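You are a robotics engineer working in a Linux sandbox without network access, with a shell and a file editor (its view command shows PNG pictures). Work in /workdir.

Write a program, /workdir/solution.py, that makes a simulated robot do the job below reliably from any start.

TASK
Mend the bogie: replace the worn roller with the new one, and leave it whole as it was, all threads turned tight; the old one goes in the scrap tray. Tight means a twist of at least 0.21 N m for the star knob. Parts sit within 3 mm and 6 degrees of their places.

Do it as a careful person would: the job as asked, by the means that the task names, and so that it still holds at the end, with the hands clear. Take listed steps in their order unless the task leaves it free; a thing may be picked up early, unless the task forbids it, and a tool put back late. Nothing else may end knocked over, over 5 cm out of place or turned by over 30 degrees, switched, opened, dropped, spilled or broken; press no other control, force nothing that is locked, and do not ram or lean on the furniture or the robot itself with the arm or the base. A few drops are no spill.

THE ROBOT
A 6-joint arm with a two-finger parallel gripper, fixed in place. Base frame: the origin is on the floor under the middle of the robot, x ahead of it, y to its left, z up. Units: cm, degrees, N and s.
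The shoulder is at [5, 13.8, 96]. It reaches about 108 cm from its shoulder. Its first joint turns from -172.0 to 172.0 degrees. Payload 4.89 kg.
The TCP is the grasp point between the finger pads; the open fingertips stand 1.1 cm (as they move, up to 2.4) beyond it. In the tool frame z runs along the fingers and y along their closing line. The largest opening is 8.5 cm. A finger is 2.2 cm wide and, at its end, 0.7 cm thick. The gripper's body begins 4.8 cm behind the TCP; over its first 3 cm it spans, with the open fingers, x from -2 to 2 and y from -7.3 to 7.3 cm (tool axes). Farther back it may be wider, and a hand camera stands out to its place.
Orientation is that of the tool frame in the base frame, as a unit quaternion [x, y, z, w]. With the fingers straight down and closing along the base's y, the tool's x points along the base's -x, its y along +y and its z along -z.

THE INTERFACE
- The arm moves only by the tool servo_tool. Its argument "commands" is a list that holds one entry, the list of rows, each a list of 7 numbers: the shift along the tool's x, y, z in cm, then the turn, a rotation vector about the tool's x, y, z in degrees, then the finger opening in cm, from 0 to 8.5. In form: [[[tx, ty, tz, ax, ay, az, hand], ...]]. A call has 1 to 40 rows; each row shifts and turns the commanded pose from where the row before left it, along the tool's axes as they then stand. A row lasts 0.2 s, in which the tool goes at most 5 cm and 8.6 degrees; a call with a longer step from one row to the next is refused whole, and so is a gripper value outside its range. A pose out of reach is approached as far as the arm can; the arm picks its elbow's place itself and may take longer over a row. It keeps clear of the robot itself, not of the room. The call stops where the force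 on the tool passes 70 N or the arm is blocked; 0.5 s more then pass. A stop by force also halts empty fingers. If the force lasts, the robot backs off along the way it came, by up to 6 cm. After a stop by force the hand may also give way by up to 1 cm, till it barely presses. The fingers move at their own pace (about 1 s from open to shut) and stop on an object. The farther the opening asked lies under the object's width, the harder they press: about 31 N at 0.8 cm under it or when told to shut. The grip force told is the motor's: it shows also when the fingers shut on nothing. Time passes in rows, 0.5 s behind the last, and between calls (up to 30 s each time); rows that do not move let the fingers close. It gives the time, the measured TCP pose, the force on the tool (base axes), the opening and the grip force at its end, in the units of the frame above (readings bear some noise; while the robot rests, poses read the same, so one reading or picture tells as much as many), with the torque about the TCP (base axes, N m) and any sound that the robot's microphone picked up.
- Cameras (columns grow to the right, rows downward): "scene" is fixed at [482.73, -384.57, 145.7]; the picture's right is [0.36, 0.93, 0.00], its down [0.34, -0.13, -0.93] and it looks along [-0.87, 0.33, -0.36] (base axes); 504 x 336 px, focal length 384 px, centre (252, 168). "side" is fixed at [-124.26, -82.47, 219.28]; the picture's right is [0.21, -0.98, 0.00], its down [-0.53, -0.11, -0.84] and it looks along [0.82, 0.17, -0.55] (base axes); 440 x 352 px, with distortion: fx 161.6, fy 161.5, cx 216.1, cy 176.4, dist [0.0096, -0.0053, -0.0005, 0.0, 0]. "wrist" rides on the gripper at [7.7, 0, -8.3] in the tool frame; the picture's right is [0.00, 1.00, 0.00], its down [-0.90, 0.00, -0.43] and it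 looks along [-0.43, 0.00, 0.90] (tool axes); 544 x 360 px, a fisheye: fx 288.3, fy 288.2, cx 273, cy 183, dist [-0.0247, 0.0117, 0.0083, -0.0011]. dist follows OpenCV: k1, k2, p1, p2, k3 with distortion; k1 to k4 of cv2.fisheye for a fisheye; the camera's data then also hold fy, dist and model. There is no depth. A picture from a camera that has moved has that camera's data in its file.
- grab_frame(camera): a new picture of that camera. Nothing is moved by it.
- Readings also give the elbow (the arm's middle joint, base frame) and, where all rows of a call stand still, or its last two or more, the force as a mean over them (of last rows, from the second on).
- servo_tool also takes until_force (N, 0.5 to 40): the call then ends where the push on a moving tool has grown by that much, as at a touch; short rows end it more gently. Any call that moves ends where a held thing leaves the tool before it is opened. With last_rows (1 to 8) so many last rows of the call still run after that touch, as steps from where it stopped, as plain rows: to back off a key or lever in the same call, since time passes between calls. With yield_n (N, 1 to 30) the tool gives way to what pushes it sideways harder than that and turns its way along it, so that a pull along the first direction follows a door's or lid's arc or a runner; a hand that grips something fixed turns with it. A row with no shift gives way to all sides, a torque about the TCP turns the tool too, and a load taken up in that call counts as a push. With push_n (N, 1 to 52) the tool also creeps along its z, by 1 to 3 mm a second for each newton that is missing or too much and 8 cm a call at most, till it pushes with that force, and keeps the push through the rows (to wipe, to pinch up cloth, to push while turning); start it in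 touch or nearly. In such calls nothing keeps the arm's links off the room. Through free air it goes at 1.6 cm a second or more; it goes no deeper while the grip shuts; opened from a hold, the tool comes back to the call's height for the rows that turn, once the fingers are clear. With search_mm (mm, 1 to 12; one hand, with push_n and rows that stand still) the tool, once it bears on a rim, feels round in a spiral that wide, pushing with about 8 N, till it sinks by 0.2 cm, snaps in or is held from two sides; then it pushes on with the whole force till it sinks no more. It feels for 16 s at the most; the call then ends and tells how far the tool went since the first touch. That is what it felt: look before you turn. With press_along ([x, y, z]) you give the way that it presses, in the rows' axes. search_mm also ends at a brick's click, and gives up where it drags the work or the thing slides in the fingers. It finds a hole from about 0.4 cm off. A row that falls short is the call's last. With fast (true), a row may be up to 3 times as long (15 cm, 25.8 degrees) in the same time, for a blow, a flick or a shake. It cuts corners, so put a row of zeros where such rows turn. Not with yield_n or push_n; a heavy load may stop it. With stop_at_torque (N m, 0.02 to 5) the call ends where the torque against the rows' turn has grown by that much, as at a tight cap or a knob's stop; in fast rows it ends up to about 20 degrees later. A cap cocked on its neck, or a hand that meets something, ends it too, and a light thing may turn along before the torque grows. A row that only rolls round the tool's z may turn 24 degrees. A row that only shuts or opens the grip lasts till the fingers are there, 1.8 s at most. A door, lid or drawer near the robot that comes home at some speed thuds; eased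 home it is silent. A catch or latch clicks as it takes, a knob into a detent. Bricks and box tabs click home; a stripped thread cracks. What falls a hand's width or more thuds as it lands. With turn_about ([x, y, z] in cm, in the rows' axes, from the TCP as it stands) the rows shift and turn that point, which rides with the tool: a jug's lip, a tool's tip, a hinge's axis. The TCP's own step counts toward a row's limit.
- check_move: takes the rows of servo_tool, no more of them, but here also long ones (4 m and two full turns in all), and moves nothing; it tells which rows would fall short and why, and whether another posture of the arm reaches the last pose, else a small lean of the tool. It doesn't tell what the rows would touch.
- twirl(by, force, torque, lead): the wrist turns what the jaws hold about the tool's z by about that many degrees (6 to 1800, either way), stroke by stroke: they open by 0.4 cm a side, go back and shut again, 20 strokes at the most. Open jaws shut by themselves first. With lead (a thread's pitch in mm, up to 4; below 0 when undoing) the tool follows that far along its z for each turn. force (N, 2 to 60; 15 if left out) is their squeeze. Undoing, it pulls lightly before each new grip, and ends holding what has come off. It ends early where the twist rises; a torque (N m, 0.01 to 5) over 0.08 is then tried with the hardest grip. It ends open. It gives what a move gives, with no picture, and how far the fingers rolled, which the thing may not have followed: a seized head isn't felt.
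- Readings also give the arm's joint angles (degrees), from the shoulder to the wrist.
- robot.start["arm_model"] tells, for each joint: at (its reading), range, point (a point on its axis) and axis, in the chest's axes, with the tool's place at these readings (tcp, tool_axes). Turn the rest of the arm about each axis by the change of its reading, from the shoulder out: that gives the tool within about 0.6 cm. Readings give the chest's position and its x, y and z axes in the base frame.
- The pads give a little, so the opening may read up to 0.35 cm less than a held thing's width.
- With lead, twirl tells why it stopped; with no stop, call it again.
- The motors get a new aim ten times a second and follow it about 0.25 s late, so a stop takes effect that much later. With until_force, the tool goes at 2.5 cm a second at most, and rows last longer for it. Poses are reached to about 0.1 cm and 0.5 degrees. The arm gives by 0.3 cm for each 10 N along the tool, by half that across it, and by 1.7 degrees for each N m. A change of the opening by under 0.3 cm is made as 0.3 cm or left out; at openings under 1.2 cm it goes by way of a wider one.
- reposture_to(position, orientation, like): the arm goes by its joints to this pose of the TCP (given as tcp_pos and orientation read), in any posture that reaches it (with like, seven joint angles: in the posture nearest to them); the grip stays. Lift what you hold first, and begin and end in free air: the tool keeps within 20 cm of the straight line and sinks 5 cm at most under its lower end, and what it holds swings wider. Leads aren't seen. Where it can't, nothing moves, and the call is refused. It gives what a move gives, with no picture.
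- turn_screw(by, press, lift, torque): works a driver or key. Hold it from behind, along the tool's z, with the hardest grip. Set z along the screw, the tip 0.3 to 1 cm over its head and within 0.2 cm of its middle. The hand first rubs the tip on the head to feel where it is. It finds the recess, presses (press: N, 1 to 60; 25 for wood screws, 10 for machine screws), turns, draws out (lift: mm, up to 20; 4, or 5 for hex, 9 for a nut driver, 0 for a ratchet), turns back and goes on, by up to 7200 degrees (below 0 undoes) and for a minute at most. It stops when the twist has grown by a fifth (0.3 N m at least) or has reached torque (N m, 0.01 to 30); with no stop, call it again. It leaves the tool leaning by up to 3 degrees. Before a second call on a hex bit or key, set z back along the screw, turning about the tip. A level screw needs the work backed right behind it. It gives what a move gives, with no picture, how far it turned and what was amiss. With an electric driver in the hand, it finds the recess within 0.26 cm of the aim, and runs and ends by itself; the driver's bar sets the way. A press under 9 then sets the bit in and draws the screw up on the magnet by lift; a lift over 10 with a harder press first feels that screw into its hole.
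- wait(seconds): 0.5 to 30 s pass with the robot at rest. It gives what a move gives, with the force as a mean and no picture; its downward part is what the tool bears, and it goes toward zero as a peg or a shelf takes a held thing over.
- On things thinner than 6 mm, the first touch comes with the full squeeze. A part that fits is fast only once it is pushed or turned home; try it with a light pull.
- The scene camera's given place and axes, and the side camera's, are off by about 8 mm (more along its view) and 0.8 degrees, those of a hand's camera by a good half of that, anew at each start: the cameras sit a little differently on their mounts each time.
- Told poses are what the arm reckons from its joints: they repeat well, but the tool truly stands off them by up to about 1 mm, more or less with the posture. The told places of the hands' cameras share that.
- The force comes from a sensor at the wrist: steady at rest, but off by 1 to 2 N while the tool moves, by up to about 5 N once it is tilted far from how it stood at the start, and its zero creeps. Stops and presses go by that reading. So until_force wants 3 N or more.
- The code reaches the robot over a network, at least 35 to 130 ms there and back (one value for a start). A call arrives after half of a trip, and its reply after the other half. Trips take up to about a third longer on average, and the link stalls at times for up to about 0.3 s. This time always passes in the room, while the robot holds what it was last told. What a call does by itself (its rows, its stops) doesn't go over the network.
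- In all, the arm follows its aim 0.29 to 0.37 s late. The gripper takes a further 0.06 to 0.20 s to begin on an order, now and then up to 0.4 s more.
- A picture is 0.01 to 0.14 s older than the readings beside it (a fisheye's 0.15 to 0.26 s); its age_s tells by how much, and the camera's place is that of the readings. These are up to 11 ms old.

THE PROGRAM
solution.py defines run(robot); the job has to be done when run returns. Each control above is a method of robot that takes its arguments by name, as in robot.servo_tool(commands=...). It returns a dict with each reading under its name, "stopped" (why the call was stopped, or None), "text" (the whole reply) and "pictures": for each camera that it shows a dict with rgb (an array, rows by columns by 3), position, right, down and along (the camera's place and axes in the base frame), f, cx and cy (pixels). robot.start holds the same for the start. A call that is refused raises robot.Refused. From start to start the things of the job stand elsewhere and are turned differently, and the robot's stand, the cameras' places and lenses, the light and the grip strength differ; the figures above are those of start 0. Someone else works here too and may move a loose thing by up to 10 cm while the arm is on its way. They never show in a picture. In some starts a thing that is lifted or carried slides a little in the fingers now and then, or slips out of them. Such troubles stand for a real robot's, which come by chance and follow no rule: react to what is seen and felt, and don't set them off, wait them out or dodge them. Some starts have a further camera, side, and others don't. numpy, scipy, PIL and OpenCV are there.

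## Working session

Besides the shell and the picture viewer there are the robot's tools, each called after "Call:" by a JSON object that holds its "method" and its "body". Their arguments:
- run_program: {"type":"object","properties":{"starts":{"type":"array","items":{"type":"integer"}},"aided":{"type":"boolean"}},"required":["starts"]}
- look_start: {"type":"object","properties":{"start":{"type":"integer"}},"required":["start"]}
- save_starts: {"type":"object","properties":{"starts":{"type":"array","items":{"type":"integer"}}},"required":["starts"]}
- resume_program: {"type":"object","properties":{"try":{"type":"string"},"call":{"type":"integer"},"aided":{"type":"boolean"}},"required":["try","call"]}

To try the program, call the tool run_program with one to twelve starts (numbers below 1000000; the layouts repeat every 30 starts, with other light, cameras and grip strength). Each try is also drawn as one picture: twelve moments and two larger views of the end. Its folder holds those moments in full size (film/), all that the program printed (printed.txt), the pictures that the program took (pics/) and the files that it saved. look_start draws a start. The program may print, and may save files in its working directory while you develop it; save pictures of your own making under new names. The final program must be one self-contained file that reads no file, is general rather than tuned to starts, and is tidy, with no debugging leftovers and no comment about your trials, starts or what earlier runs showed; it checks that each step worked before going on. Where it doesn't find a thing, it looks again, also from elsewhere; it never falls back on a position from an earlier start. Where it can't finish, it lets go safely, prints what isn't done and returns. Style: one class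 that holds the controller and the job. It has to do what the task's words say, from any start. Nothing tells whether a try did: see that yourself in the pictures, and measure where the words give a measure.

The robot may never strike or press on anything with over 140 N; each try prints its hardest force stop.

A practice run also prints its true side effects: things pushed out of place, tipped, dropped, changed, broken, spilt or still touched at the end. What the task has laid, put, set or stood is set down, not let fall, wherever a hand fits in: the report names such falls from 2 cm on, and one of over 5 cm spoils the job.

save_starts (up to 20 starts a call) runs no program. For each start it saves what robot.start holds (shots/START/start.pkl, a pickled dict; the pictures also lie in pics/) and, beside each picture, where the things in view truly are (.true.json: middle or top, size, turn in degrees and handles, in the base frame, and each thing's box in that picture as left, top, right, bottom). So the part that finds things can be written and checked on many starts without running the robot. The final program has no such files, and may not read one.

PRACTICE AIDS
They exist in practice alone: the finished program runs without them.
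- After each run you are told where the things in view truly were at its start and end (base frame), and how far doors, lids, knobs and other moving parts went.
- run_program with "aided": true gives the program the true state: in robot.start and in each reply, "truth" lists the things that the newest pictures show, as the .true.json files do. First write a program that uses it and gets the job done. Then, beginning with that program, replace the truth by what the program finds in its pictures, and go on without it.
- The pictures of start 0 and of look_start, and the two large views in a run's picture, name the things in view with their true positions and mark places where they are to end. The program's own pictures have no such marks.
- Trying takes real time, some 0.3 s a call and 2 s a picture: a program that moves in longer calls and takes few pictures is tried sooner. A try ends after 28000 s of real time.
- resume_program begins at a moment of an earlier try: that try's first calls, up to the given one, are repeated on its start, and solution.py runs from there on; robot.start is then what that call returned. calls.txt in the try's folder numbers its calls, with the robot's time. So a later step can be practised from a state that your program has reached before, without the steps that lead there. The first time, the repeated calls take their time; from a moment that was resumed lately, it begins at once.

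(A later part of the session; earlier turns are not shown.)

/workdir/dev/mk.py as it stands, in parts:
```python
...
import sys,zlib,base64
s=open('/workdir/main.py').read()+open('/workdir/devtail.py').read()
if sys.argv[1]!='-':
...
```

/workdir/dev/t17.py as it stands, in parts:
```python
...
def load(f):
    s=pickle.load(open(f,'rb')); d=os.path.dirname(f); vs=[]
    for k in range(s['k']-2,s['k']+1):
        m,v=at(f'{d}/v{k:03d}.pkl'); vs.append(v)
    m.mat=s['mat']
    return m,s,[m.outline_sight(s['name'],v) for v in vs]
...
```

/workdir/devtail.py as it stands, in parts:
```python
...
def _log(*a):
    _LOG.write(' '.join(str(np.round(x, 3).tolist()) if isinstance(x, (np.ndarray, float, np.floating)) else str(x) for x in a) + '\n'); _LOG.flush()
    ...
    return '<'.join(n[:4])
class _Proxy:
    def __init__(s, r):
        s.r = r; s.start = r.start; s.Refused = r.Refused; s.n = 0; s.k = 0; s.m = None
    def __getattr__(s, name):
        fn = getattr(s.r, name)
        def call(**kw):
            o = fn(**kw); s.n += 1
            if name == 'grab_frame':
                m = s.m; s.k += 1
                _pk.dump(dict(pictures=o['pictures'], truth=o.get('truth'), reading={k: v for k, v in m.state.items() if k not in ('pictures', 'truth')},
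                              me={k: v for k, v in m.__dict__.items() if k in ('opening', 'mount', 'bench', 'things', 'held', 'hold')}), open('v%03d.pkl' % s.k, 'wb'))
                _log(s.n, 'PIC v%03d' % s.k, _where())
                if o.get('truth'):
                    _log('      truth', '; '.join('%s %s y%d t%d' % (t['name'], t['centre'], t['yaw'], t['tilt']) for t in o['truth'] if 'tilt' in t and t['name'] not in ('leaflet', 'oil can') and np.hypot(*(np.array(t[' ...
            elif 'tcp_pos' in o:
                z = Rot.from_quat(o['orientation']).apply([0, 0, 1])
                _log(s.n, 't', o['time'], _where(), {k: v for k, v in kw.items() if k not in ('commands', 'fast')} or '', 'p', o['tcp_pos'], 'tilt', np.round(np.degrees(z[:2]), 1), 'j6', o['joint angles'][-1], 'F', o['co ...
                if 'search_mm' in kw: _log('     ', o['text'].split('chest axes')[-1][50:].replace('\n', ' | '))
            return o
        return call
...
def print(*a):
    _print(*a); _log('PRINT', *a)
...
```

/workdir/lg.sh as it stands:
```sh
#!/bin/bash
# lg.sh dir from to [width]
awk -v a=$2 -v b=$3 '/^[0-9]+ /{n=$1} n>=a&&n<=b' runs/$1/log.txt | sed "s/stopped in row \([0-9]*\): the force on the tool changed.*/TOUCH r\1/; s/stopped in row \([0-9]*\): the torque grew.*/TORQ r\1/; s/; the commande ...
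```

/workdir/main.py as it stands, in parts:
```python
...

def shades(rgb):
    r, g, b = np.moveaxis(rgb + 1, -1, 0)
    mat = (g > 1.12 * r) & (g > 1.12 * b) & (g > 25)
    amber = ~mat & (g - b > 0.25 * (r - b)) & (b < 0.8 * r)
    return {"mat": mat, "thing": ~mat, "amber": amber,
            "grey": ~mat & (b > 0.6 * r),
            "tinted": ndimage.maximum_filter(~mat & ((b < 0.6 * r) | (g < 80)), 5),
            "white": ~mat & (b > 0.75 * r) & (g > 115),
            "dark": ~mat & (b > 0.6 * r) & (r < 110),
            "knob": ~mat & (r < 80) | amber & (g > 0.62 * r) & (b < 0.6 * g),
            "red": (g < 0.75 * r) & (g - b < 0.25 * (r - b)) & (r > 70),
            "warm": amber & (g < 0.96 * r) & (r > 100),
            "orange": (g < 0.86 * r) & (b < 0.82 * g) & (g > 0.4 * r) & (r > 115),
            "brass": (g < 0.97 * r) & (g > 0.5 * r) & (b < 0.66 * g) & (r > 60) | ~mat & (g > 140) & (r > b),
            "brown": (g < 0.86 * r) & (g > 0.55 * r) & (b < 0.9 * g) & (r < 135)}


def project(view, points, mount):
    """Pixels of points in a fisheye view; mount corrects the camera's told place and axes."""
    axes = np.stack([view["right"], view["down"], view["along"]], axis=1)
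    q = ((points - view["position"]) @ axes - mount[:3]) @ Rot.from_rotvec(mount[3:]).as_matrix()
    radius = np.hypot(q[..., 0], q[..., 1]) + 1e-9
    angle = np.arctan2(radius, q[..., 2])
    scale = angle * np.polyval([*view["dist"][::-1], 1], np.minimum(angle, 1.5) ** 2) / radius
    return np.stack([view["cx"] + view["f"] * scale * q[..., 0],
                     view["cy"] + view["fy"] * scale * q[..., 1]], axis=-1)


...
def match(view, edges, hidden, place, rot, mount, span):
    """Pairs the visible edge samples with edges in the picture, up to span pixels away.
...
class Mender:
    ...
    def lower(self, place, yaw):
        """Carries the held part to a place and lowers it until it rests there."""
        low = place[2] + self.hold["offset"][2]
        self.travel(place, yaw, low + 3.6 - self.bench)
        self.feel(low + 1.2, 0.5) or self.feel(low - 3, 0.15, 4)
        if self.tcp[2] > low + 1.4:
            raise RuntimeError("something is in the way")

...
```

Call:
{"method": "run_program", "body": {"starts": [100,101,102,103,104,105,106,107,108,109,110,111], "aided": true}}

```text
start 100: the program ran to its end; ended at 521 s after 218 calls; force stops 0; side effects: none; picture: runs/027_start100/film.png
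truly, at the start (base frame, cm): bogie base middle [48.0, 60.3, 78.1], turned -58.0 degrees; roller middle [45.6, 64.3, 77.8], turned -58.0 degrees; roller middle [15.0, 65.7, 75.5], turned -178.0 degrees; bridge plate middle [48.0, 60.3, 80.9], turned -58.0 degrees; star knob middle [45.6, 64.3, 82.1], turned -58.0 degrees; star knob middle [50.4, 56.4, 82.1], turned -58.0 degrees; worn roller middle [50.4, 56.4, 77.8], turned -58.0 degrees; scrap top [70.0, 62.2, 74.4], turned 3.0 degrees
truly, at the end (base frame, cm): bogie base middle [47.9, 60.3, 78.1], turned -58.0 degrees; roller middle [45.5, 64.2, 77.8], turned -58.0 degrees; roller middle [50.3, 56.4, 77.8], turned -99.0 degrees; bridge plate middle [47.9, 60.3, 80.9], turned -58.0 degrees; star knob middle [45.5, 64.2, 82.1], turned -97.0 degrees; star knob middle [50.4, 56.4, 82.1], turned 128.0 degrees; worn roller middle [69.7, 61.9, 75.9], turned -91.0 degrees; scrap top [70.0, 62.2, 74.4], turned 3.0 degrees; leaflet middle [48.2, 92.6, 87.3], turned -12.0 degrees; scrap tray middle [70.0, 62.2, 75.6], turned 3.0 degrees
The bogie is mended.
sim 520.6 real 972

start 101: the program ran to its end; ended at 537 s after 220 calls; force stops 0; side effects: none; picture: runs/027_start101/film.png
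truly, at the start (base frame, cm): bogie base middle [48.6, 57.3, 78.1], turned -77.0 degrees; bronze spacer middle [47.6, 61.8, 79.8], turned -77.0 degrees; roller middle [47.6, 61.8, 77.8], turned -77.0 degrees; bronze spacer middle [49.6, 52.8, 79.8], turned -77.0 degrees; roller middle [29.4, 64.1, 75.5], turned 74.0 degrees; bridge plate middle [48.6, 57.3, 80.9], turned -77.0 degrees; star knob middle [47.6, 61.8, 82.1], turned -77.0 degrees; star knob middle [49.6, 52.8, 82.1], turned -77.0 degrees; worn roller middle [49.6, 52.8, 77.8], turned -77.0 degrees
truly, at the end (base frame, cm): bogie base middle [48.7, 57.3, 78.1], turned -77.0 degrees; roller middle [47.6, 61.8, 77.8], turned -77.0 degrees; roller middle [49.7, 52.8, 77.8], turned 138.0 degrees; bridge plate middle [48.7, 57.3, 80.9], turned -77.0 degrees; star knob middle [47.6, 61.8, 82.1], turned -108.0 degrees; star knob middle [49.7, 52.8, 82.1], turned 128.0 degrees; worn roller middle [69.6, 57.1, 75.9], turned -90.0 degrees; scrap top [70.0, 57.2, 74.4], turned 3.0 degrees; leaflet middle [42.8, 85.9, 87.3], turned -10.0 degrees; scrap tray middle [70.0, 57.2, 75.6], turned 3.0 degrees
The bogie is mended.
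sim 537.3 real 1012

start 102: the program ran to its end; ended at 582 s after 232 calls; force stops 0; side effects: none; picture: runs/027_start102/film.png
truly, at the start (base frame, cm): bogie base middle [30.7, 53.9, 78.1], turned -29.0 degrees; roller middle [26.6, 56.2, 77.8], turned -29.0 degrees; roller middle [9.2, 51.3, 75.5], turned -78.0 degrees; bridge plate middle [30.7, 53.9, 80.9], turned -29.0 degrees; star knob middle [26.6, 56.2, 82.1], turned -29.0 degrees; star knob middle [34.7, 51.7, 82.1], turned -29.0 degrees; worn roller middle [34.7, 51.7, 77.8], turned -29.0 degrees; scrap top [65.0, 57.2, 74.4], turned 3.0 degrees; leaflet middle [29.1, 85.1, 87.3], turned -3.0 degrees
truly, at the end (base frame, cm): bogie base middle [30.8, 53.8, 78.1], turned -29.0 degrees; roller middle [26.8, 56.0, 77.8], turned -29.0 degrees; roller middle [34.9, 51.5, 77.8], turned 32.0 degrees; bridge plate middle [30.8, 53.8, 80.9], turned -29.0 degrees; star knob middle [26.8, 56.0, 82.1], turned -77.0 degrees; star knob middle [34.9, 51.6, 82.1], turned -44.0 degrees; worn roller middle [64.9, 57.2, 75.9], turned -90.0 degrees; scrap top [65.0, 57.2, 74.4], turned 3.0 degrees; leaflet middle [29.1, 85.1, 87.3], turned -3.0 degrees
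plate: the fingers met something on the way down
   s39 0.68 e0.1 t3/0 z0.3
The bogie is mended.
sim 582.1 real 1049

start 103: the program ran to its end; ended at 549 s after 219 calls; force stops 0; side effects: none; picture: runs/027_start103/film.png
truly, at the start (base frame, cm): bogie base middle [27.5, 73.1, 78.1], turned -11.0 degrees; roller middle [1.2, 58.4, 75.5], turned -6.0 degrees; bridge plate middle [27.5, 73.1, 80.9], turned -11.0 degrees; star knob middle [32.0, 72.3, 82.1], turned -11.0 degrees; worn roller middle [32.0, 72.3, 77.8], turned -11.0 degrees; scrap top [55.0, 67.2, 74.4], turned 3.0 degrees
truly, at the end (base frame, cm): bogie base middle [27.4, 73.2, 78.1], turned -11.0 degrees; roller middle [22.9, 74.0, 77.8], turned -11.0 degrees; roller middle [31.9, 72.3, 77.8], turned 113.0 degrees; bridge plate middle [27.4, 73.2, 80.9], turned -11.0 degrees; star knob middle [22.9, 74.0, 82.1], turned -61.0 degrees; star knob middle [32.0, 72.3, 82.1], turned -24.0 degrees; worn roller middle [55.1, 67.1, 75.9], turned -85.0 degrees; scrap top [55.0, 67.2, 74.4], turned 3.0 degrees; leaflet middle [20.3, 95.7, 87.3], turned 12.0 degrees; scrap tray middle [55.0, 67.2, 75.6], turned 3.0 degrees
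The bogie is mended.
sim 548.6 real 985

start 104: the program ran to its end; ended at 555 s after 224 calls; force stops 0; side effects: none; picture: runs/027_start104/film.png
truly, at the start (base frame, cm): bogie base middle [37.3, 48.4, 78.1], turned 16.0 degrees; roller middle [32.9, 47.2, 77.8], turned 16.0 degrees; roller middle [43.8, 72.5, 75.5], turned -47.0 degrees; bridge plate middle [37.3, 48.4, 80.9], turned 16.0 degrees; star knob middle [32.9, 47.2, 82.1], turned 16.0 degrees; star knob middle [41.8, 49.6, 82.1], turned 16.0 degrees; worn roller middle [41.8, 49.6, 77.8], turned 16.0 degrees; scrap top [70.0, 57.2, 74.4], turned 3.0 degrees
truly, at the end (base frame, cm): bogie base middle [37.3, 48.4, 78.1], turned 16.0 degrees; roller middle [32.9, 47.2, 77.8], turned 16.0 degrees; roller middle [41.7, 49.6, 77.8], turned 109.0 degrees; bridge plate middle [37.2, 48.4, 80.9], turned 16.0 degrees; star knob middle [32.9, 47.2, 82.1], turned -50.0 degrees; star knob middle [41.7, 49.6, 82.1], turned -38.0 degrees; worn roller middle [69.6, 57.1, 75.9], turned -90.0 degrees; scrap top [70.0, 57.2, 74.4], turned 3.0 degrees
plate: it slipped out of the fingers
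The bogie is mended.
sim 555.2 real 1042

start 105: the program ran to its end; ended at 586 s after 232 calls; force stops 0; side effects: none; picture: runs/027_start105/film.png
truly, at the start (base frame, cm): bogie base middle [37.8, 70.2, 78.1], turned 60.0 degrees; roller middle [35.5, 66.2, 77.8], turned 60.0 degrees; roller middle [15.6, 52.9, 75.5], turned 41.0 degrees; bridge plate middle [37.8, 70.2, 80.9], turned 60.0 degrees; star knob middle [35.5, 66.2, 82.1], turned 60.0 degrees; star knob middle [40.1, 74.2, 82.1], turned 60.0 degrees; worn roller middle [40.1, 74.2, 77.8], turned 60.0 degrees; scrap top [70.0, 72.2, 74.4], turned 3.0 degrees
truly, at the end (base frame, cm): bogie base middle [37.7, 70.2, 78.1], turned 60.0 degrees; roller middle [35.4, 66.2, 77.8], turned 60.0 degrees; roller middle [40.0, 74.2, 77.8], turned -116.0 degrees; bridge plate middle [37.8, 70.2, 80.9], turned 60.0 degrees; star knob middle [35.4, 66.2, 82.1], turned 0.0 degrees; star knob middle [40.0, 74.2, 82.1], turned -32.0 degrees; worn roller middle [68.6, 70.7, 75.9], turned -106.0 degrees; scrap top [70.0, 72.2, 74.4], turned 3.0 degrees; leaflet middle [41.0, 95.5, 87.3], turned -8.0 degrees; scrap tray middle [70.0, 72.2, 75.6], turned 3.0 degrees
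plate: the fingers met something on the way down
   s39 0.73 e0.1 t1/0 z0.3
The bogie is mended.
sim 586.0 real 1082

start 106: the program ran to its end; ended at 550 s after 213 calls; force stops 0; side effects: none; picture: runs/027_start106/film.png
truly, at the start (base frame, cm): bogie base middle [48.8, 69.2, 78.1], turned 28.0 degrees; bronze spacer middle [44.8, 67.1, 79.8], turned 28.0 degrees; roller middle [44.8, 67.1, 77.8], turned 28.0 degrees; bronze spacer middle [52.9, 71.4, 79.8], turned 28.0 degrees; roller middle [39.4, 55.8, 75.5], turned 60.0 degrees; bridge plate middle [48.8, 69.2, 80.9], turned 28.0 degrees; star knob middle [44.8, 67.1, 82.1], turned 28.0 degrees; star knob middle [52.9, 71.4, 82.1], turned 28.0 degrees; worn roller middle [52.9, 71.4, 77.8], turned 28.0 degrees; scrap top [70.0, 62.2, 74.4], turned 3.0 degrees
truly, at the end (base frame, cm): bogie base middle [48.9, 69.1, 78.1], turned 28.0 degrees; roller middle [44.8, 67.0, 77.8], turned 28.0 degrees; roller middle [52.9, 71.3, 77.8], turned -134.0 degrees; bridge plate middle [48.9, 69.2, 80.9], turned 28.0 degrees; star knob middle [44.8, 67.0, 82.1], turned -50.0 degrees; star knob middle [52.9, 71.3, 82.1], turned -32.0 degrees; worn roller middle [68.9, 61.0, 75.9], turned -85.0 degrees; scrap top [70.0, 62.2, 74.4], turned 3.0 degrees; leaflet middle [47.1, 96.4, 87.3], turned 1.0 degrees; scrap tray middle [70.0, 62.2, 75.6], turned 3.0 degrees
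The bogie is mended.
sim 550.2 real 1045

start 107: the program ran to its end; ended at 536 s after 222 calls; force stops 0; side effects: none; picture: runs/027_start107/film.png
truly, at the start (base frame, cm): bogie base middle [27.8, 64.8, 78.1], turned -46.0 degrees; roller middle [24.6, 68.1, 77.8], turned -46.0 degrees; roller middle [5.1, 68.9, 75.5], turned -28.0 degrees; bridge plate middle [27.8, 64.8, 80.9], turned -46.0 degrees; star knob middle [24.6, 68.1, 82.1], turned -46.0 degrees; star knob middle [31.0, 61.5, 82.1], turned -46.0 degrees; worn roller middle [31.0, 61.5, 77.8], turned -46.0 degrees; scrap top [55.0, 67.2, 74.4], turned 3.0 degrees; scrap tray middle [55.0, 67.2, 75.6], turned 3.0 degrees
truly, at the end (base frame, cm): bogie base middle [27.5, 64.9, 78.1], turned -46.0 degrees; roller middle [24.3, 68.2, 77.8], turned -46.0 degrees; roller middle [30.7, 61.7, 77.8], turned 55.0 degrees; bridge plate middle [27.5, 64.9, 80.9], turned -46.0 degrees; star knob middle [24.3, 68.3, 82.1], turned -86.0 degrees; star knob middle [30.7, 61.6, 82.1], turned 147.0 degrees; worn roller middle [55.1, 67.2, 75.9], turned -85.0 degrees; leaflet middle [13.5, 94.2, 87.3], turned 6.0 degrees; scrap tray middle [55.0, 67.2, 75.6], turned 3.0 degrees
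The bogie is mended.
sim 536.0 real 998

start 108: the program ran to its end; ended at 558 s after 227 calls; force stops 0; side effects: none; picture: runs/027_start108/film.png
truly, at the start (base frame, cm): bogie base middle [26.2, 44.4, 78.1], turned -22.0 degrees; roller middle [22.0, 46.1, 77.8], turned -22.0 degrees; roller middle [7.8, 60.3, 75.5], turned 44.0 degrees; bridge plate middle [26.2, 44.4, 80.9], turned -22.0 degrees; star knob middle [22.0, 46.1, 82.1], turned -22.0 degrees; star knob middle [30.5, 42.7, 82.1], turned -22.0 degrees; worn roller middle [30.5, 42.7, 77.8], turned -22.0 degrees; scrap top [60.0, 57.2, 74.4], turned 3.0 degrees
truly, at the end (base frame, cm): bogie base middle [25.9, 44.6, 78.1], turned -22.0 degrees; roller middle [21.7, 46.3, 77.8], turned -22.0 degrees; roller middle [30.2, 42.8, 77.8], turned 158.0 degrees; bridge plate middle [26.0, 44.6, 80.9], turned -22.0 degrees; star knob middle [21.7, 46.3, 82.1], turned -56.0 degrees; star knob middle [30.2, 42.8, 82.1], turned -39.0 degrees; worn roller middle [60.0, 57.1, 75.9], turned -86.0 degrees; scrap top [60.0, 57.2, 74.4], turned 3.0 degrees; leaflet middle [34.3, 84.1, 87.3], turned -15.0 degrees
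spacer: it slipped out of the fingers
The bogie is mended.
sim 558.3 real 1043

start 109: the program ran to its end; ended at 569 s after 225 calls; force stops 0; side effects: none; picture: runs/027_start109/film.png
truly, at the start (base frame, cm): bogie base middle [49.2, 48.1, 78.1], turned 7.0 degrees; roller middle [44.6, 47.5, 77.8], turned 7.0 degrees; roller middle [9.2, 68.0, 75.5], turned -114.0 degrees; bridge plate middle [49.2, 48.1, 80.9], turned 7.0 degrees; star knob middle [44.6, 47.5, 82.1], turned 7.0 degrees; star knob middle [53.8, 48.6, 82.1], turned 7.0 degrees; worn roller middle [53.8, 48.6, 77.8], turned 7.0 degrees; scrap top [70.0, 57.2, 74.4], turned 3.0 degrees
truly, at the end (base frame, cm): bogie base middle [49.2, 48.0, 78.1], turned 7.0 degrees; roller middle [44.6, 47.5, 77.8], turned 7.0 degrees; roller middle [53.8, 48.6, 77.8], turned 33.0 degrees; bridge plate middle [49.2, 48.0, 80.9], turned 6.0 degrees; star knob middle [44.7, 47.5, 82.1], turned -45.0 degrees; star knob middle [53.8, 48.6, 82.1], turned -50.0 degrees; worn roller middle [70.1, 57.0, 75.9], turned -94.0 degrees; scrap top [70.0, 57.2, 74.4], turned 3.0 degrees; scrap tray middle [70.0, 57.2, 75.6], turned 3.0 degrees; leaflet middle [52.0, 82.1, 87.3], turned 2.0 degrees
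spacer: it slipped out of the fingers
The bogie is mended.
sim 569.3 real 1042

start 110: the program ran to its end; ended at 571 s after 217 calls; force stops 0; side effects: none; picture: runs/027_start110/film.png
truly, at the start (base frame, cm): bogie base middle [47.0, 55.0, 78.1], turned 51.0 degrees; roller middle [44.1, 51.4, 77.8], turned 51.0 degrees; roller middle [20.5, 60.8, 75.5], turned -38.0 degrees; bridge plate middle [47.0, 55.0, 80.9], turned 51.0 degrees; star knob middle [44.1, 51.4, 82.1], turned 51.0 degrees; worn roller middle [49.9, 58.6, 77.8], turned 51.0 degrees; oil can middle [-5.0, 94.7, 83.3], turned 15.0 degrees
truly, at the end (base frame, cm): bogie base middle [47.0, 55.0, 78.1], turned 51.0 degrees; roller middle [44.1, 51.4, 77.8], turned 51.0 degrees; roller middle [49.9, 58.5, 77.8], turned 159.0 degrees; bridge plate middle [47.1, 55.0, 80.9], turned 51.0 degrees; star knob middle [44.1, 51.4, 82.1], turned -13.0 degrees; star knob middle [49.9, 58.5, 82.1], turned -48.0 degrees; worn roller middle [73.7, 60.7, 75.9], turned -97.0 degrees; scrap tray middle [75.0, 62.2, 75.6], turned 3.0 degrees; leaflet middle [42.7, 91.8, 87.3], turned 14.0 degrees
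The bogie is mended.
sim 571.0 real 1038

start 111: the program ran to its end; ended at 592 s after 233 calls; force stops 0; side effects: none; picture: runs/027_start111/film.png
truly, at the start (base frame, cm): bogie base middle [47.1, 62.6, 78.1], turned 18.0 degrees; bronze spacer middle [42.7, 61.2, 79.8], turned 18.0 degrees; roller middle [42.7, 61.2, 77.8], turned 18.0 degrees; bronze spacer middle [51.4, 64.0, 79.8], turned 18.0 degrees; roller middle [19.4, 53.5, 75.5], turned -72.0 degrees; bridge plate middle [47.1, 62.6, 80.9], turned 18.0 degrees; star knob middle [42.7, 61.2, 82.1], turned 18.0 degrees; star knob middle [51.4, 64.0, 82.1], turned 18.0 degrees; worn roller middle [51.4, 64.0, 77.8], turned 18.0 degrees; scrap top [70.0, 62.2, 74.4], turned 3.0 degrees
truly, at the end (base frame, cm): bogie base middle [47.2, 62.6, 78.1], turned 18.0 degrees; roller middle [42.8, 61.2, 77.8], turned 18.0 degrees; roller middle [51.5, 64.1, 77.8], turned 79.0 degrees; bridge plate middle [47.1, 62.6, 80.9], turned 18.0 degrees; star knob middle [42.8, 61.2, 82.1], turned -54.0 degrees; star knob middle [51.6, 64.1, 82.1], turned -56.0 degrees; worn roller middle [68.9, 61.1, 75.9], turned -91.0 degrees; scrap top [70.0, 62.2, 74.4], turned 3.0 degrees; leaflet middle [33.4, 86.1, 87.3], turned -5.0 degrees; scrap tray middle [70.0, 62.2, 75.6], turned 3.0 degrees
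plate: the fingers did not close on it
   s39 0.64 e0.1 t3/0 z0.3
The bogie is mended.
sim 591.9 real 1059
```

```bash
cd /workdir; grep -h "turned with" runs/027_*/log.txt | awk '{print $(NF-2)}' | sort | uniq -c | paste -s; grep -hoi "crack[a-z]*\|thud[a-z]*\|click[a-z]*" runs/027_*/log.txt | sort | uniq -c; for s in 102 105 111; do grep -B9 "PRINT plate" runs/027_start$s/log.txt | grep "fit sight\|feel<" | cut -c1-170; grep -A12 "PRINT plate" runs/027_start$s/log.txt | grep -o "bridge plate[^;]*" | head -1; done; ls runs/027_start100 | grep -v pkl; grep -i -B2 thud runs/027_*/log.txt | grep -i thud | cut -c1-120
```

```text
      6 0.31	      4 0.32	      3 0.33	      2 0.34	      3 0.35	      2 0.36	      2 0.38	      1 0.39	      1 0.40
      fit sight at [38.953, 32.888, 74.067] moved [0.024, -0.031, 0.0] turn [0.0, 0.0, 1.59] share 0.81
145 t 329.5 feel<reach_for<reach_for_loose<put_on {'until_force': 5} p [39.01, 32.96, 76.83] tilt [-0.2, 0.2] j6 56.1 F [-0.3, 0.4, 1.5] Tz -0.01 gap 5.37 gf 0.2 stopped 
bridge plate [31.5, 33.1, 74.4] y-28 t0
      fit sight at [42.746, 50.157, 74.087] moved [0.197, 0.11, 0.0] turn [0.0, 0.0, 0.33] share 0.86
146 t 332.7 feel<reach_for<reach_for_loose<put_on {'until_force': 5} p [42.8, 50.19, 76.77] tilt [0.0, 0.0] j6 -19.7 F [0.2, 0.5, 1.3] Tz 0.03 gap 5.66 gf 0.3 stopped in 
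bridge plate [36.2, 47.4, 74.4] y60 t0
      fit sight at [58.195, 43.671, 74.087] moved [-0.205, 0.055, 0.0] turn [0.0, 0.0, -1.9] share 0.80
146 t 334.2 feel<reach_for<reach_for_loose<put_on {'until_force': 5} p [58.16, 43.76, 76.51] tilt [-0.2, -0.0] j6 10.1 F [0.0, -0.5, 0.1] Tz -0.01 gap 5.34 gf 0.0  
bridge plate [50.9, 39.0, 74.4] y18 t0
calls.txt
film
film.png
log.txt
pics
printed.txt
solution.py
```

View /workdir/runs/027_start108/film.png

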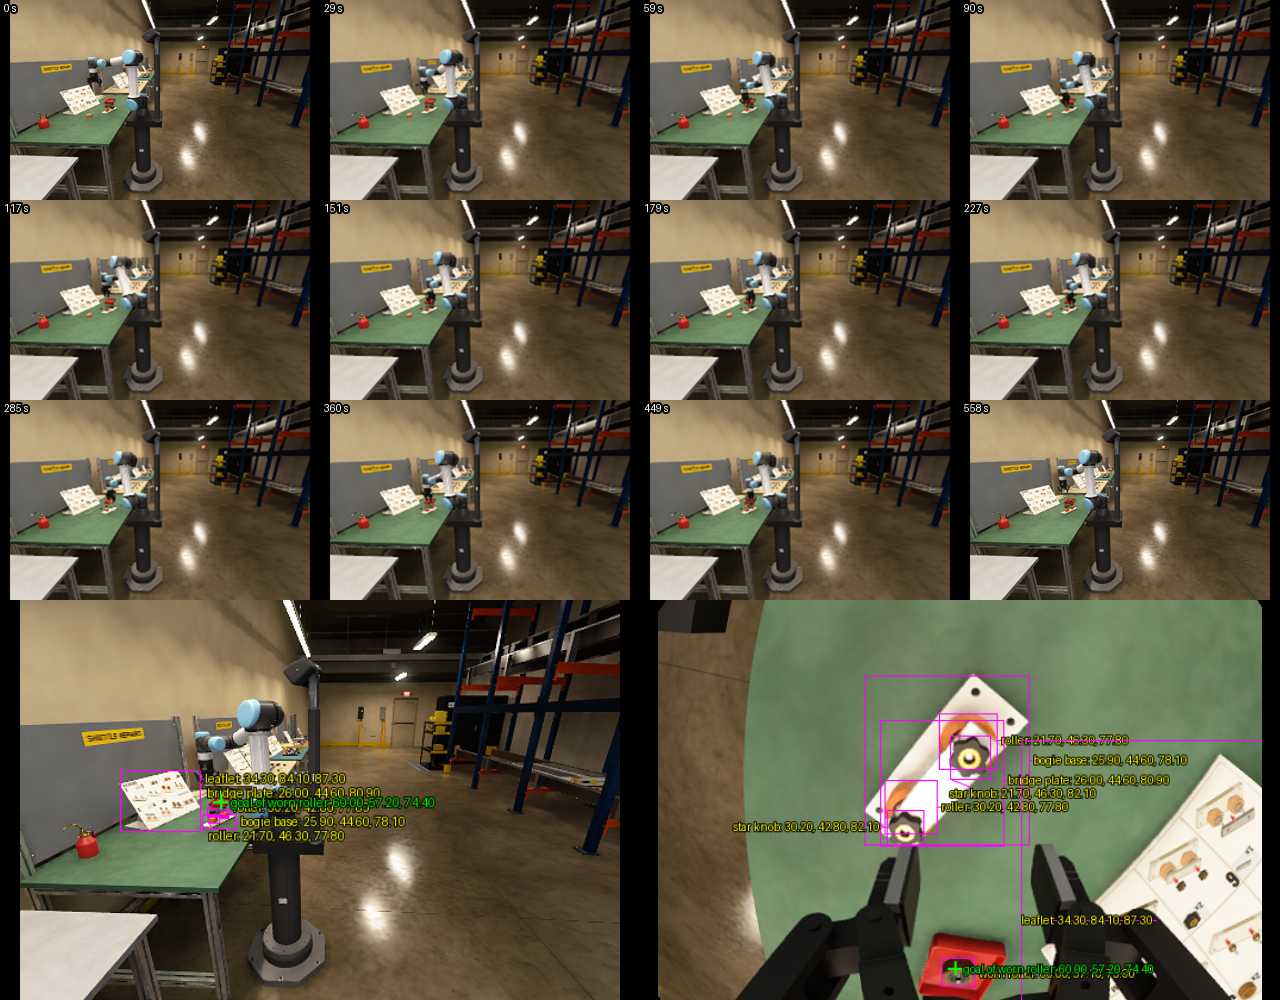

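```bash
cd /workdir; head -c 600 runs/027_start104/calls.txt; grep -il "thud\|crack\|click" runs/02[2-7]*/calls.txt runs/02[2-7]*/log.txt | head; python3 - <<'E'
import pickle
o=pickle.load(open('/workdir/runs/027_start104/v020.pkl','rb')); print(o['reading'].keys()); print(o['reading']['text'])
import glob
n=0
for f in glob.glob('/workdir/runs/02[27]*/v*.pkl'):
    r=pickle.load(open(f,'rb'))['reading']
    if any(w in r['text'].lower() for w in ('sound','thud','crack','click')): n+=1; t=r['text']
print(n, n and t)
E
```

```text
1 1.0 s servo_tool
2 3.1 s servo_tool
3 3.2 s grab_frame
4 7.0 s servo_tool
5 7.1 s grab_frame
6 11.2 s servo_tool
7 11.2 s grab_frame
8 15.2 s servo_tool
9 15.3 s grab_frame
10 17.4 s servo_tool
11 21.1 s servo_tool
12 22.1 s servo_tool
13 24.3 s servo_tool
14 25.7 s servo_tool
15 29.2 s servo_tool
16 29.3 s grab_frame
17 32.2 s servo_tool
18 32.3 s grab_frame
19 34.3 s servo_tool
20 34.3 s grab_frame
21 36.3 s servo_tool
22 36.4 s grab_frame
23 39.6 s servo_tool
24 39.6 s grab_frame
25 42.2 s servo_tool
26 42.3 s grab_frame
27 44.3 s servo_tool
28 47.0 s servo_tool
29 51.2 s servo_tool
30 55dict_keys(['stopped', 'text', 'time', 'tcp_pos', 'orientation', 'contact_force', 'mean force', 'torque', 'finger_gap', 'gripper_force', 'joint angles', 'elbow', "joints allow a turn about the tool's z of", 'chest position', 'chest axes'])
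time: 221.1
tcp_pos: [37.19, 48.41, 82.91]
orientation: [-0.137, 0.991, -0.004, -0.001]
contact_force: [0.3, 0.3, 0.8]
mean force: [0.08, 0.12, 1.16]
torque: [-0.06, 0.03, 0.0]
finger_gap: 3.6
gripper_force: 36.3
joint angles: [43.8, 25.1, 0.0, 109.0, 133.8, 90.2, 28.1]
elbow: [18.49, 13.0, 134.51]
joints allow a turn about the tool's z of: [140.0, -200.0]
chest position: [0.01, 0.0, 96.01]
chest axes: [[1.0, 0.0, 0.0], [0.0, 1.0, 0.0], [0.0, 0.0, 1.0]]
0 0
```

```bash
cd /workdir; grep -rhoi ".\{0,40\}\(thud\|crack\|click\|sound\|heard\).\{0,40\}" runs/*/log.txt runs/*/printed.txt 2>/dev/null | sort | uniq -c | sort -rn | head -5; python3 - <<'E'
import pickle,glob,collections
c=collections.Counter()
for f in glob.glob('/workdir/runs/0[12]*/v*[05].pkl'):
    try: r=pickle.load(open(f,'rb'))['reading']
    except Exception: continue
    c.update(r.keys())
print(c)
E
./lg.sh 027_start104 196 208 170 | grep -v "truth\|held:"
```

```text
Counter({'stopped': 706, 'text': 706, 'time': 706, 'tcp_pos': 706, 'orientation': 706, 'contact_force': 706, 'torque': 706, 'finger_gap': 706, 'gripper_force': 706, 'joint angles': 706, 'elbow': 706, "joints allow a turn about the tool's z of": 706, 'chest position': 706, 'chest axes': 706, 'mean force': 667, 'stopped in row 23': 6, 'stopped in row 17': 5, 'stopped in row 38': 3, 'stopped in row 37': 3, 'stopped in row 22': 2, 'stopped in row 32': 1, 'stopped in row 36': 1, 'stopped in row 39': 1, 'stopped in row 13': 1})
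196 PIC v043 look<locate<screw_on
      spot first knob 0.99 [42.338,35.367,74.027] 0
      fit sight at [42.356,35.401,74.027] moved [-0.012,-0.037,0.0] turn [0.0,0.0,0.0] share 1.00
197 t 466.4 feel<reach_for<reach_for_loose<screw_on {uf: 5} p [42.36,35.48,76.71] tilt [0.1,0.3] j6 23.6 F [-0.2,0.2,0.9] Tz 0.02 gap 4.87 gf 0.0  
198 t 467.9 grip<close_on<screw_on  p [42.36,35.48,76.71] tilt [0.1,0.3] j6 23.6 F [-0.4,0.1,0.7] Tz 0.01 gap 3.29 gf 36.1  
199 PIC v044 look<note_hold<close_on<screw_on
      fit note_hold at [42.359,35.489,74.027] moved [-0.001,0.009,0.0] turn [0.0,0.0,0.0] share 1.00
      hold [0.007,-0.007,2.683] seen [-0.134,0.004,1.25]
200 t 471.1 go<travel<hover<line_up  p [32.94,47.2,85.82] tilt [-0.3,-0.2] j6 30.6 F [-0.3,0.3,0.6] Tz 0.03 gap 3.29 gf 36.2  
201 PIC v045 look<hover<line_up<start_thread
      fit track_base at [37.292,48.454,74.027] moved [0.011,0.057,0.0] turn [0.0,0.0,0.02] share 1.00
      check_hold True [0.016,0.018,2.69] [-0.0,-0.0,0.0]
202 t 474.0 go<line_up<start_thread<screw_on  p [32.97,47.22,85.79] tilt [0.0,0.3] j6 -165.0 F [-0.2,0.5,0.7] Tz 0.01 gap 3.29 gf 35.7  
203 t 477.2 feel<start_thread<screw_on {uf: 4} p [32.83,47.16,84.76] tilt [0.1,0.1] j6 -164.9 F [-0.3,0.4,1.2] Tz 0.02 gap 3.24 gf 36.2 TOUCH r13
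204 t 485.7 twist<start_thread<screw_on {'push_n': 3,'stop_at_torque': 0.15,'turn_about': [0.016043141156533245,0.018293192200614792,0.0]} p [32.85,47.16,84.63] tilt [0.0
205 t 487.2 feel<threaded<start_thread<screw_on {uf: 5} p [32.85,47.16,84.63] tilt [0.0,0.2] j6 164.8 F [-0.4,0.1,-0.3] Tz 0.0 gap 3.24 gf 36.3 TOUCH r5
206 t 491.4 go<screw_on  p [32.86,47.17,84.63] tilt [0.0,0.0] j6 -165.0 F [0.0,0.3,0.7] Tz 0.02 gap 4.37 gf 0.1  
207 t 496.0 twist<screw_on {'stop_at_torque': 0.12} p [32.86,47.19,84.52] tilt [0.0,0.0] j6 165.1 F [-0.4,0.3,0.8] Tz 0.04 gap 3.29 gf 29.6  
208 t 500.2 go<screw_on  p [32.86,47.19,84.52] tilt [0.2,-0.3] j6 -164.7 F [0.1,0.1,0.7] Tz 0.01 gap 4.37 gf 0.1  
```

```bash
cd /workdir; ./lg.sh 027_start104 215 226 150 | grep -v "truth\|held:"; python3 - <<'E'
s=open('/workdir/devtail.py').read()
s=s.replace("""                if 'search_mm' in kw:""","""                odd = {k: v for k, v in o.items() if k not in _KNOWN and not k.startswith(('stopped', 'joints allow'))}
                if odd: _log('      ODD', odd)
                if 'search_mm' in kw:""").replace("class _Proxy:","_KNOWN = {'text', 'time', 'tcp_pos', 'orientation', 'contact_force', 'mean force', 'torque', 'finger_gap', 'gripper_force', 'joint angles', 'elbow', 'chest position', 'chest axes', 'pictures', 'truth'}\nclass _Proxy:")
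s=s.replace("""o.get('sound') or '')""","""' | '.join(l for l in o['text'].split('\\n') if ':' not in l))""")
open('/workdir/devtail.py','w').write(s)
E
```

```text
215 t 534.8 twist<screw_on {'stop_at_torque': 0.12} p [32.84,47.17,83.97] tilt [-0.0,-0.2] j6 165.2 F [0.0,0.4,-2.6] Tz 0.05 gap 3.24 gf 36.3  
216 t 538.8 go<screw_on  p [32.84,47.2,84.32] tilt [0.0,0.3] j6 -165.2 F [0.6,0.2,0.2] Tz 0.02 gap 4.37 gf 0.1  
217 t 544.4 twist<screw_on {'stop_at_torque': 0.12} p [32.87,47.2,84.27] tilt [0.4,-0.1] j6 26.1 F [-0.6,1.2,0.7] Tz -0.15 gap 3.24 gf 29.9 TORQ r22
218 t 547.1 go<tighten<screw_on  p [32.84,47.17,83.86] tilt [-0.2,0.2] j6 25.1 F [-0.4,0.3,0.6] Tz 0.0 gap 4.37 gf 0.0  
219 t 549.0 tighten<screw_on  p [32.84,47.17,83.87] tilt [-0.1,0.2] j6 29.9 F [-0.2,1.3,0.9] Tz 0.24 gap 3.24 gf 36.6  
220 t 550.2 tighten<screw_on  p [32.84,47.17,83.87] tilt [-0.1,0.2] j6 32.1 F [-0.3,1.3,0.6] Tz 0.26 gap 3.24 gf 36.7  
221 t 551.3 tighten<screw_on  p [32.84,47.17,83.87] tilt [-0.1,0.2] j6 34.7 F [-0.5,0.4,1.3] Tz 0.34 gap 3.24 gf 37.1  
222 t 552.9 grip<tighten<screw_on  p [32.84,47.17,83.87] tilt [-0.1,0.2] j6 35.2 F [-0.1,0.3,0.7] Tz 0.0 gap 4.97 gf 0.0  
PRINT first knob: turned with 0.34 N m
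223 t 554.1 go<rise  p [32.86,47.18,89.02] tilt [-0.2,-0.2] j6 35.3 F [0.0,0.0,0.2] Tz -0.01 gap 4.97 gf 0.2  
224 t 555.2 go  p [32.83,47.21,99.03] tilt [0.4,-0.1] j6 35.5 F [0.3,0.6,0.2] Tz -0.01 gap 4.97 gf 0.1  
PRINT The bogie is mended.
```

```bash
cd /workdir; awk 'length>120{print FILENAME":"FNR": "$0}' main.py | cut -c9-; python3 -m pyflakes main.py 2>&1 | head -3; python3 - <<'E'
import re,ast
s=open('/workdir/main.py').read(); t=ast.parse(s)
names=[n.name for n in ast.walk(t) if isinstance(n,ast.FunctionDef)]+[x.id for n in t.body if isinstance(n,ast.Assign) for x in ast.walk(n.targets[0]) if isinstance(x,ast.Name)]
print([n for n in names if len(re.findall(r'\b'+n+r'\b',s))<2])
for k in re.findall(r'"(\w+)": ',s[s.index('def shades'):s.index('def project')]): print(k,s.count('"'+k+'"'),end='; ')
E
```

```text
159:     return 2 * (local[..., :2] @ kind["core"] + kind["radius"] * np.hypot(*local.T[:2])) + kind["height"] * local[..., 2]
169:                  bands=[("white", -1.2, -0.2), ("thing", -9, -0.2), ("tinted", -9, -1.5), ("mat", 0.7, 2), ("mat", 2, 4)],
175:     "knob": dict(height=1.6, core=(0, 0), radius=1.65, width=3.3, seat=7.3, grip=0.35, tilt=6, rim="knob", body=(1.48, 0.4),
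176:                  bands=[("brass", 0.5, 0.85), ("dark", 1.05, 1.4), ("mat", 2.5, 3.2)], edges=ring(0.915, 1.6, 48, BRASS)),
323:     rim = np.vstack([frame(2 * length, 2 * width, z, 1.7) if length else ring(radius, z, 16) for z in (hub - half, half)])
328:         to_wall, to_face = (np.sum(normal * (view["position"] - points), axis=-1, keepdims=True) for normal in (wall, face))
444:         return (self.seat(name), spin(self.things["base"]["yaw"])) if thing["mounted"] else (thing["place"], spin(thing["yaw"]))
533:         return view, cv2.GaussianBlur(shades(view["rgb"])[rim].astype(np.float32), (0, 0), 0.8), self.hidden(view, alike)
551:         hull = ndimage.gaussian_filter(hull.reshape(-1, *columns.shape[:2]), kind["width"] / step / 3, mode="constant").ravel()
608:         stations = [(last, 18), (last, 34), (self.seat(name), 18)] + [(62 * heading(turn), 34) for turn in (45, 75, 105)]
702:         return ndimage.map_coordinates(distance, (np.moveaxis(points[..., 1::-1], -1, 0) + MAP_HALF) / MAP_STEP, order=1)
969:             return place + height * UP + Rot.from_rotvec(lean, degrees=True).apply(UP) * (tip_length(kind["width"]) - 0.05), lean
python3.13: No module named pyflakes
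['__init__']
mat 9; thing 3; amber 4; grey 6; tinted 2; white 2; dark 2; knob 8; red 3; warm 2; orange 2; brass 4; brown 2; 
```

```bash
cd /workdir; python3 - <<'E'
import glob,re,collections,numpy as np
D=collections.defaultdict(list)
for f in sorted(glob.glob('runs/018_*/log.txt')+glob.glob('runs/02[127]_*/log.txt')):
    L=open(f).read().split('\n'); run=f.split('start')[1][:-8]; where=''; cal=[]
    for i,l in enumerate(L):
        if ' PIC ' in l: where=l.split()[-1]
        m=re.match(r'\s+fit (\w+) .*share ([\d.]+)',l)
        if m:
            k=m[1]
            if k=='calibrate': cal.append(float(m[2])); continue
            if k=='sight': k+=' '+re.sub(r'first |second ','',L[i-1].split('spot ')[-1].split(' 0.')[0].split(' 1.')[0])
            D[k].append((float(m[2]),run))
        m=re.match(r'\s+spot ([a-z ]+) ([\d.]+)',l)
        if m and 'survey' not in where and '027' in f: D['spot '+re.sub(r'first |second ','',m[1])].append((float(m[2]),run))
        if 'check_hold' in l and 'held:' in L[i-1]: D['check_hold'].append((max(float(x.split()[-1]) for x in L[i-4:i]),run))
    D['calibrate'].append((cal[1],run)); D['ncal'].append((-len(cal),run))
for k,v in sorted(D.items()): v=sorted(v); print(k,len(v),v[:4],'med',v[len(v)//2][0])
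E
```

```text
calibrate 34 [(0.98, '68'), (0.99, '93'), (1.0, '100'), (1.0, '101')] med 1.0
check_hold 156 [(0.29, '96'), (0.38, '94'), (0.67, '106'), (0.68, '75')] med 0.86
ncal 34 [(-2, '100'), (-2, '101'), (-2, '102'), (-2, '103')] med -2
note_hold 377 [(0.25, '96'), (0.36, '100'), (0.37, '94'), (0.43, '101')] med 0.76
sight base 35 [(0.54, '110'), (0.6, '91'), (0.64, '100'), (0.65, '93')] med 0.89
sight knob 92 [(0.98, '108'), (0.98, '81'), (1.0, '100'), (1.0, '100')] med 1.0
sight new roller 39 [(0.56, '94'), (0.65, '94'), (0.89, '93'), (0.96, '85')] med 1.0
sight plate 39 [(0.76, '100'), (0.78, '108'), (0.79, '95'), (0.8, '111')] med 0.94
sight spacer 61 [(0.26, '92'), (0.28, '92'), (0.28, '92'), (0.29, '92')] med 0.82
sight worn roller 51 [(0.0, '87'), (0.0, '87'), (0.0, '87'), (0.0, '87')] med 1.0
spot base 12 [(0.87, '103'), (0.87, '106'), (0.88, '101'), (0.88, '109')] med 0.89
spot knob 24 [(0.95, '100'), (0.96, '100'), (0.98, '103'), (0.99, '101')] med 0.99
spot new roller 12 [(0.97, '109'), (0.98, '103'), (0.98, '110'), (0.99, '101')] med 0.99
spot plate 15 [(0.98, '106'), (0.99, '101'), (0.99, '103'), (0.99, '111')] med 1.0
spot spacer 14 [(0.98, '108'), (0.98, '108'), (0.99, '100'), (0.99, '103')] med 0.99
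spot tray 24 [(0.75, '102'), (0.75, '110'), (0.79, '106'), (0.79, '108')] med 0.94
spot worn roller 12 [(0.93, '103'), (0.93, '104'), (0.93, '105'), (0.93, '107')] med 0.94
track_base 478 [(0.14, '87'), (0.64, '103'), (0.64, '83'), (0.64, '94')] med 1.0
```

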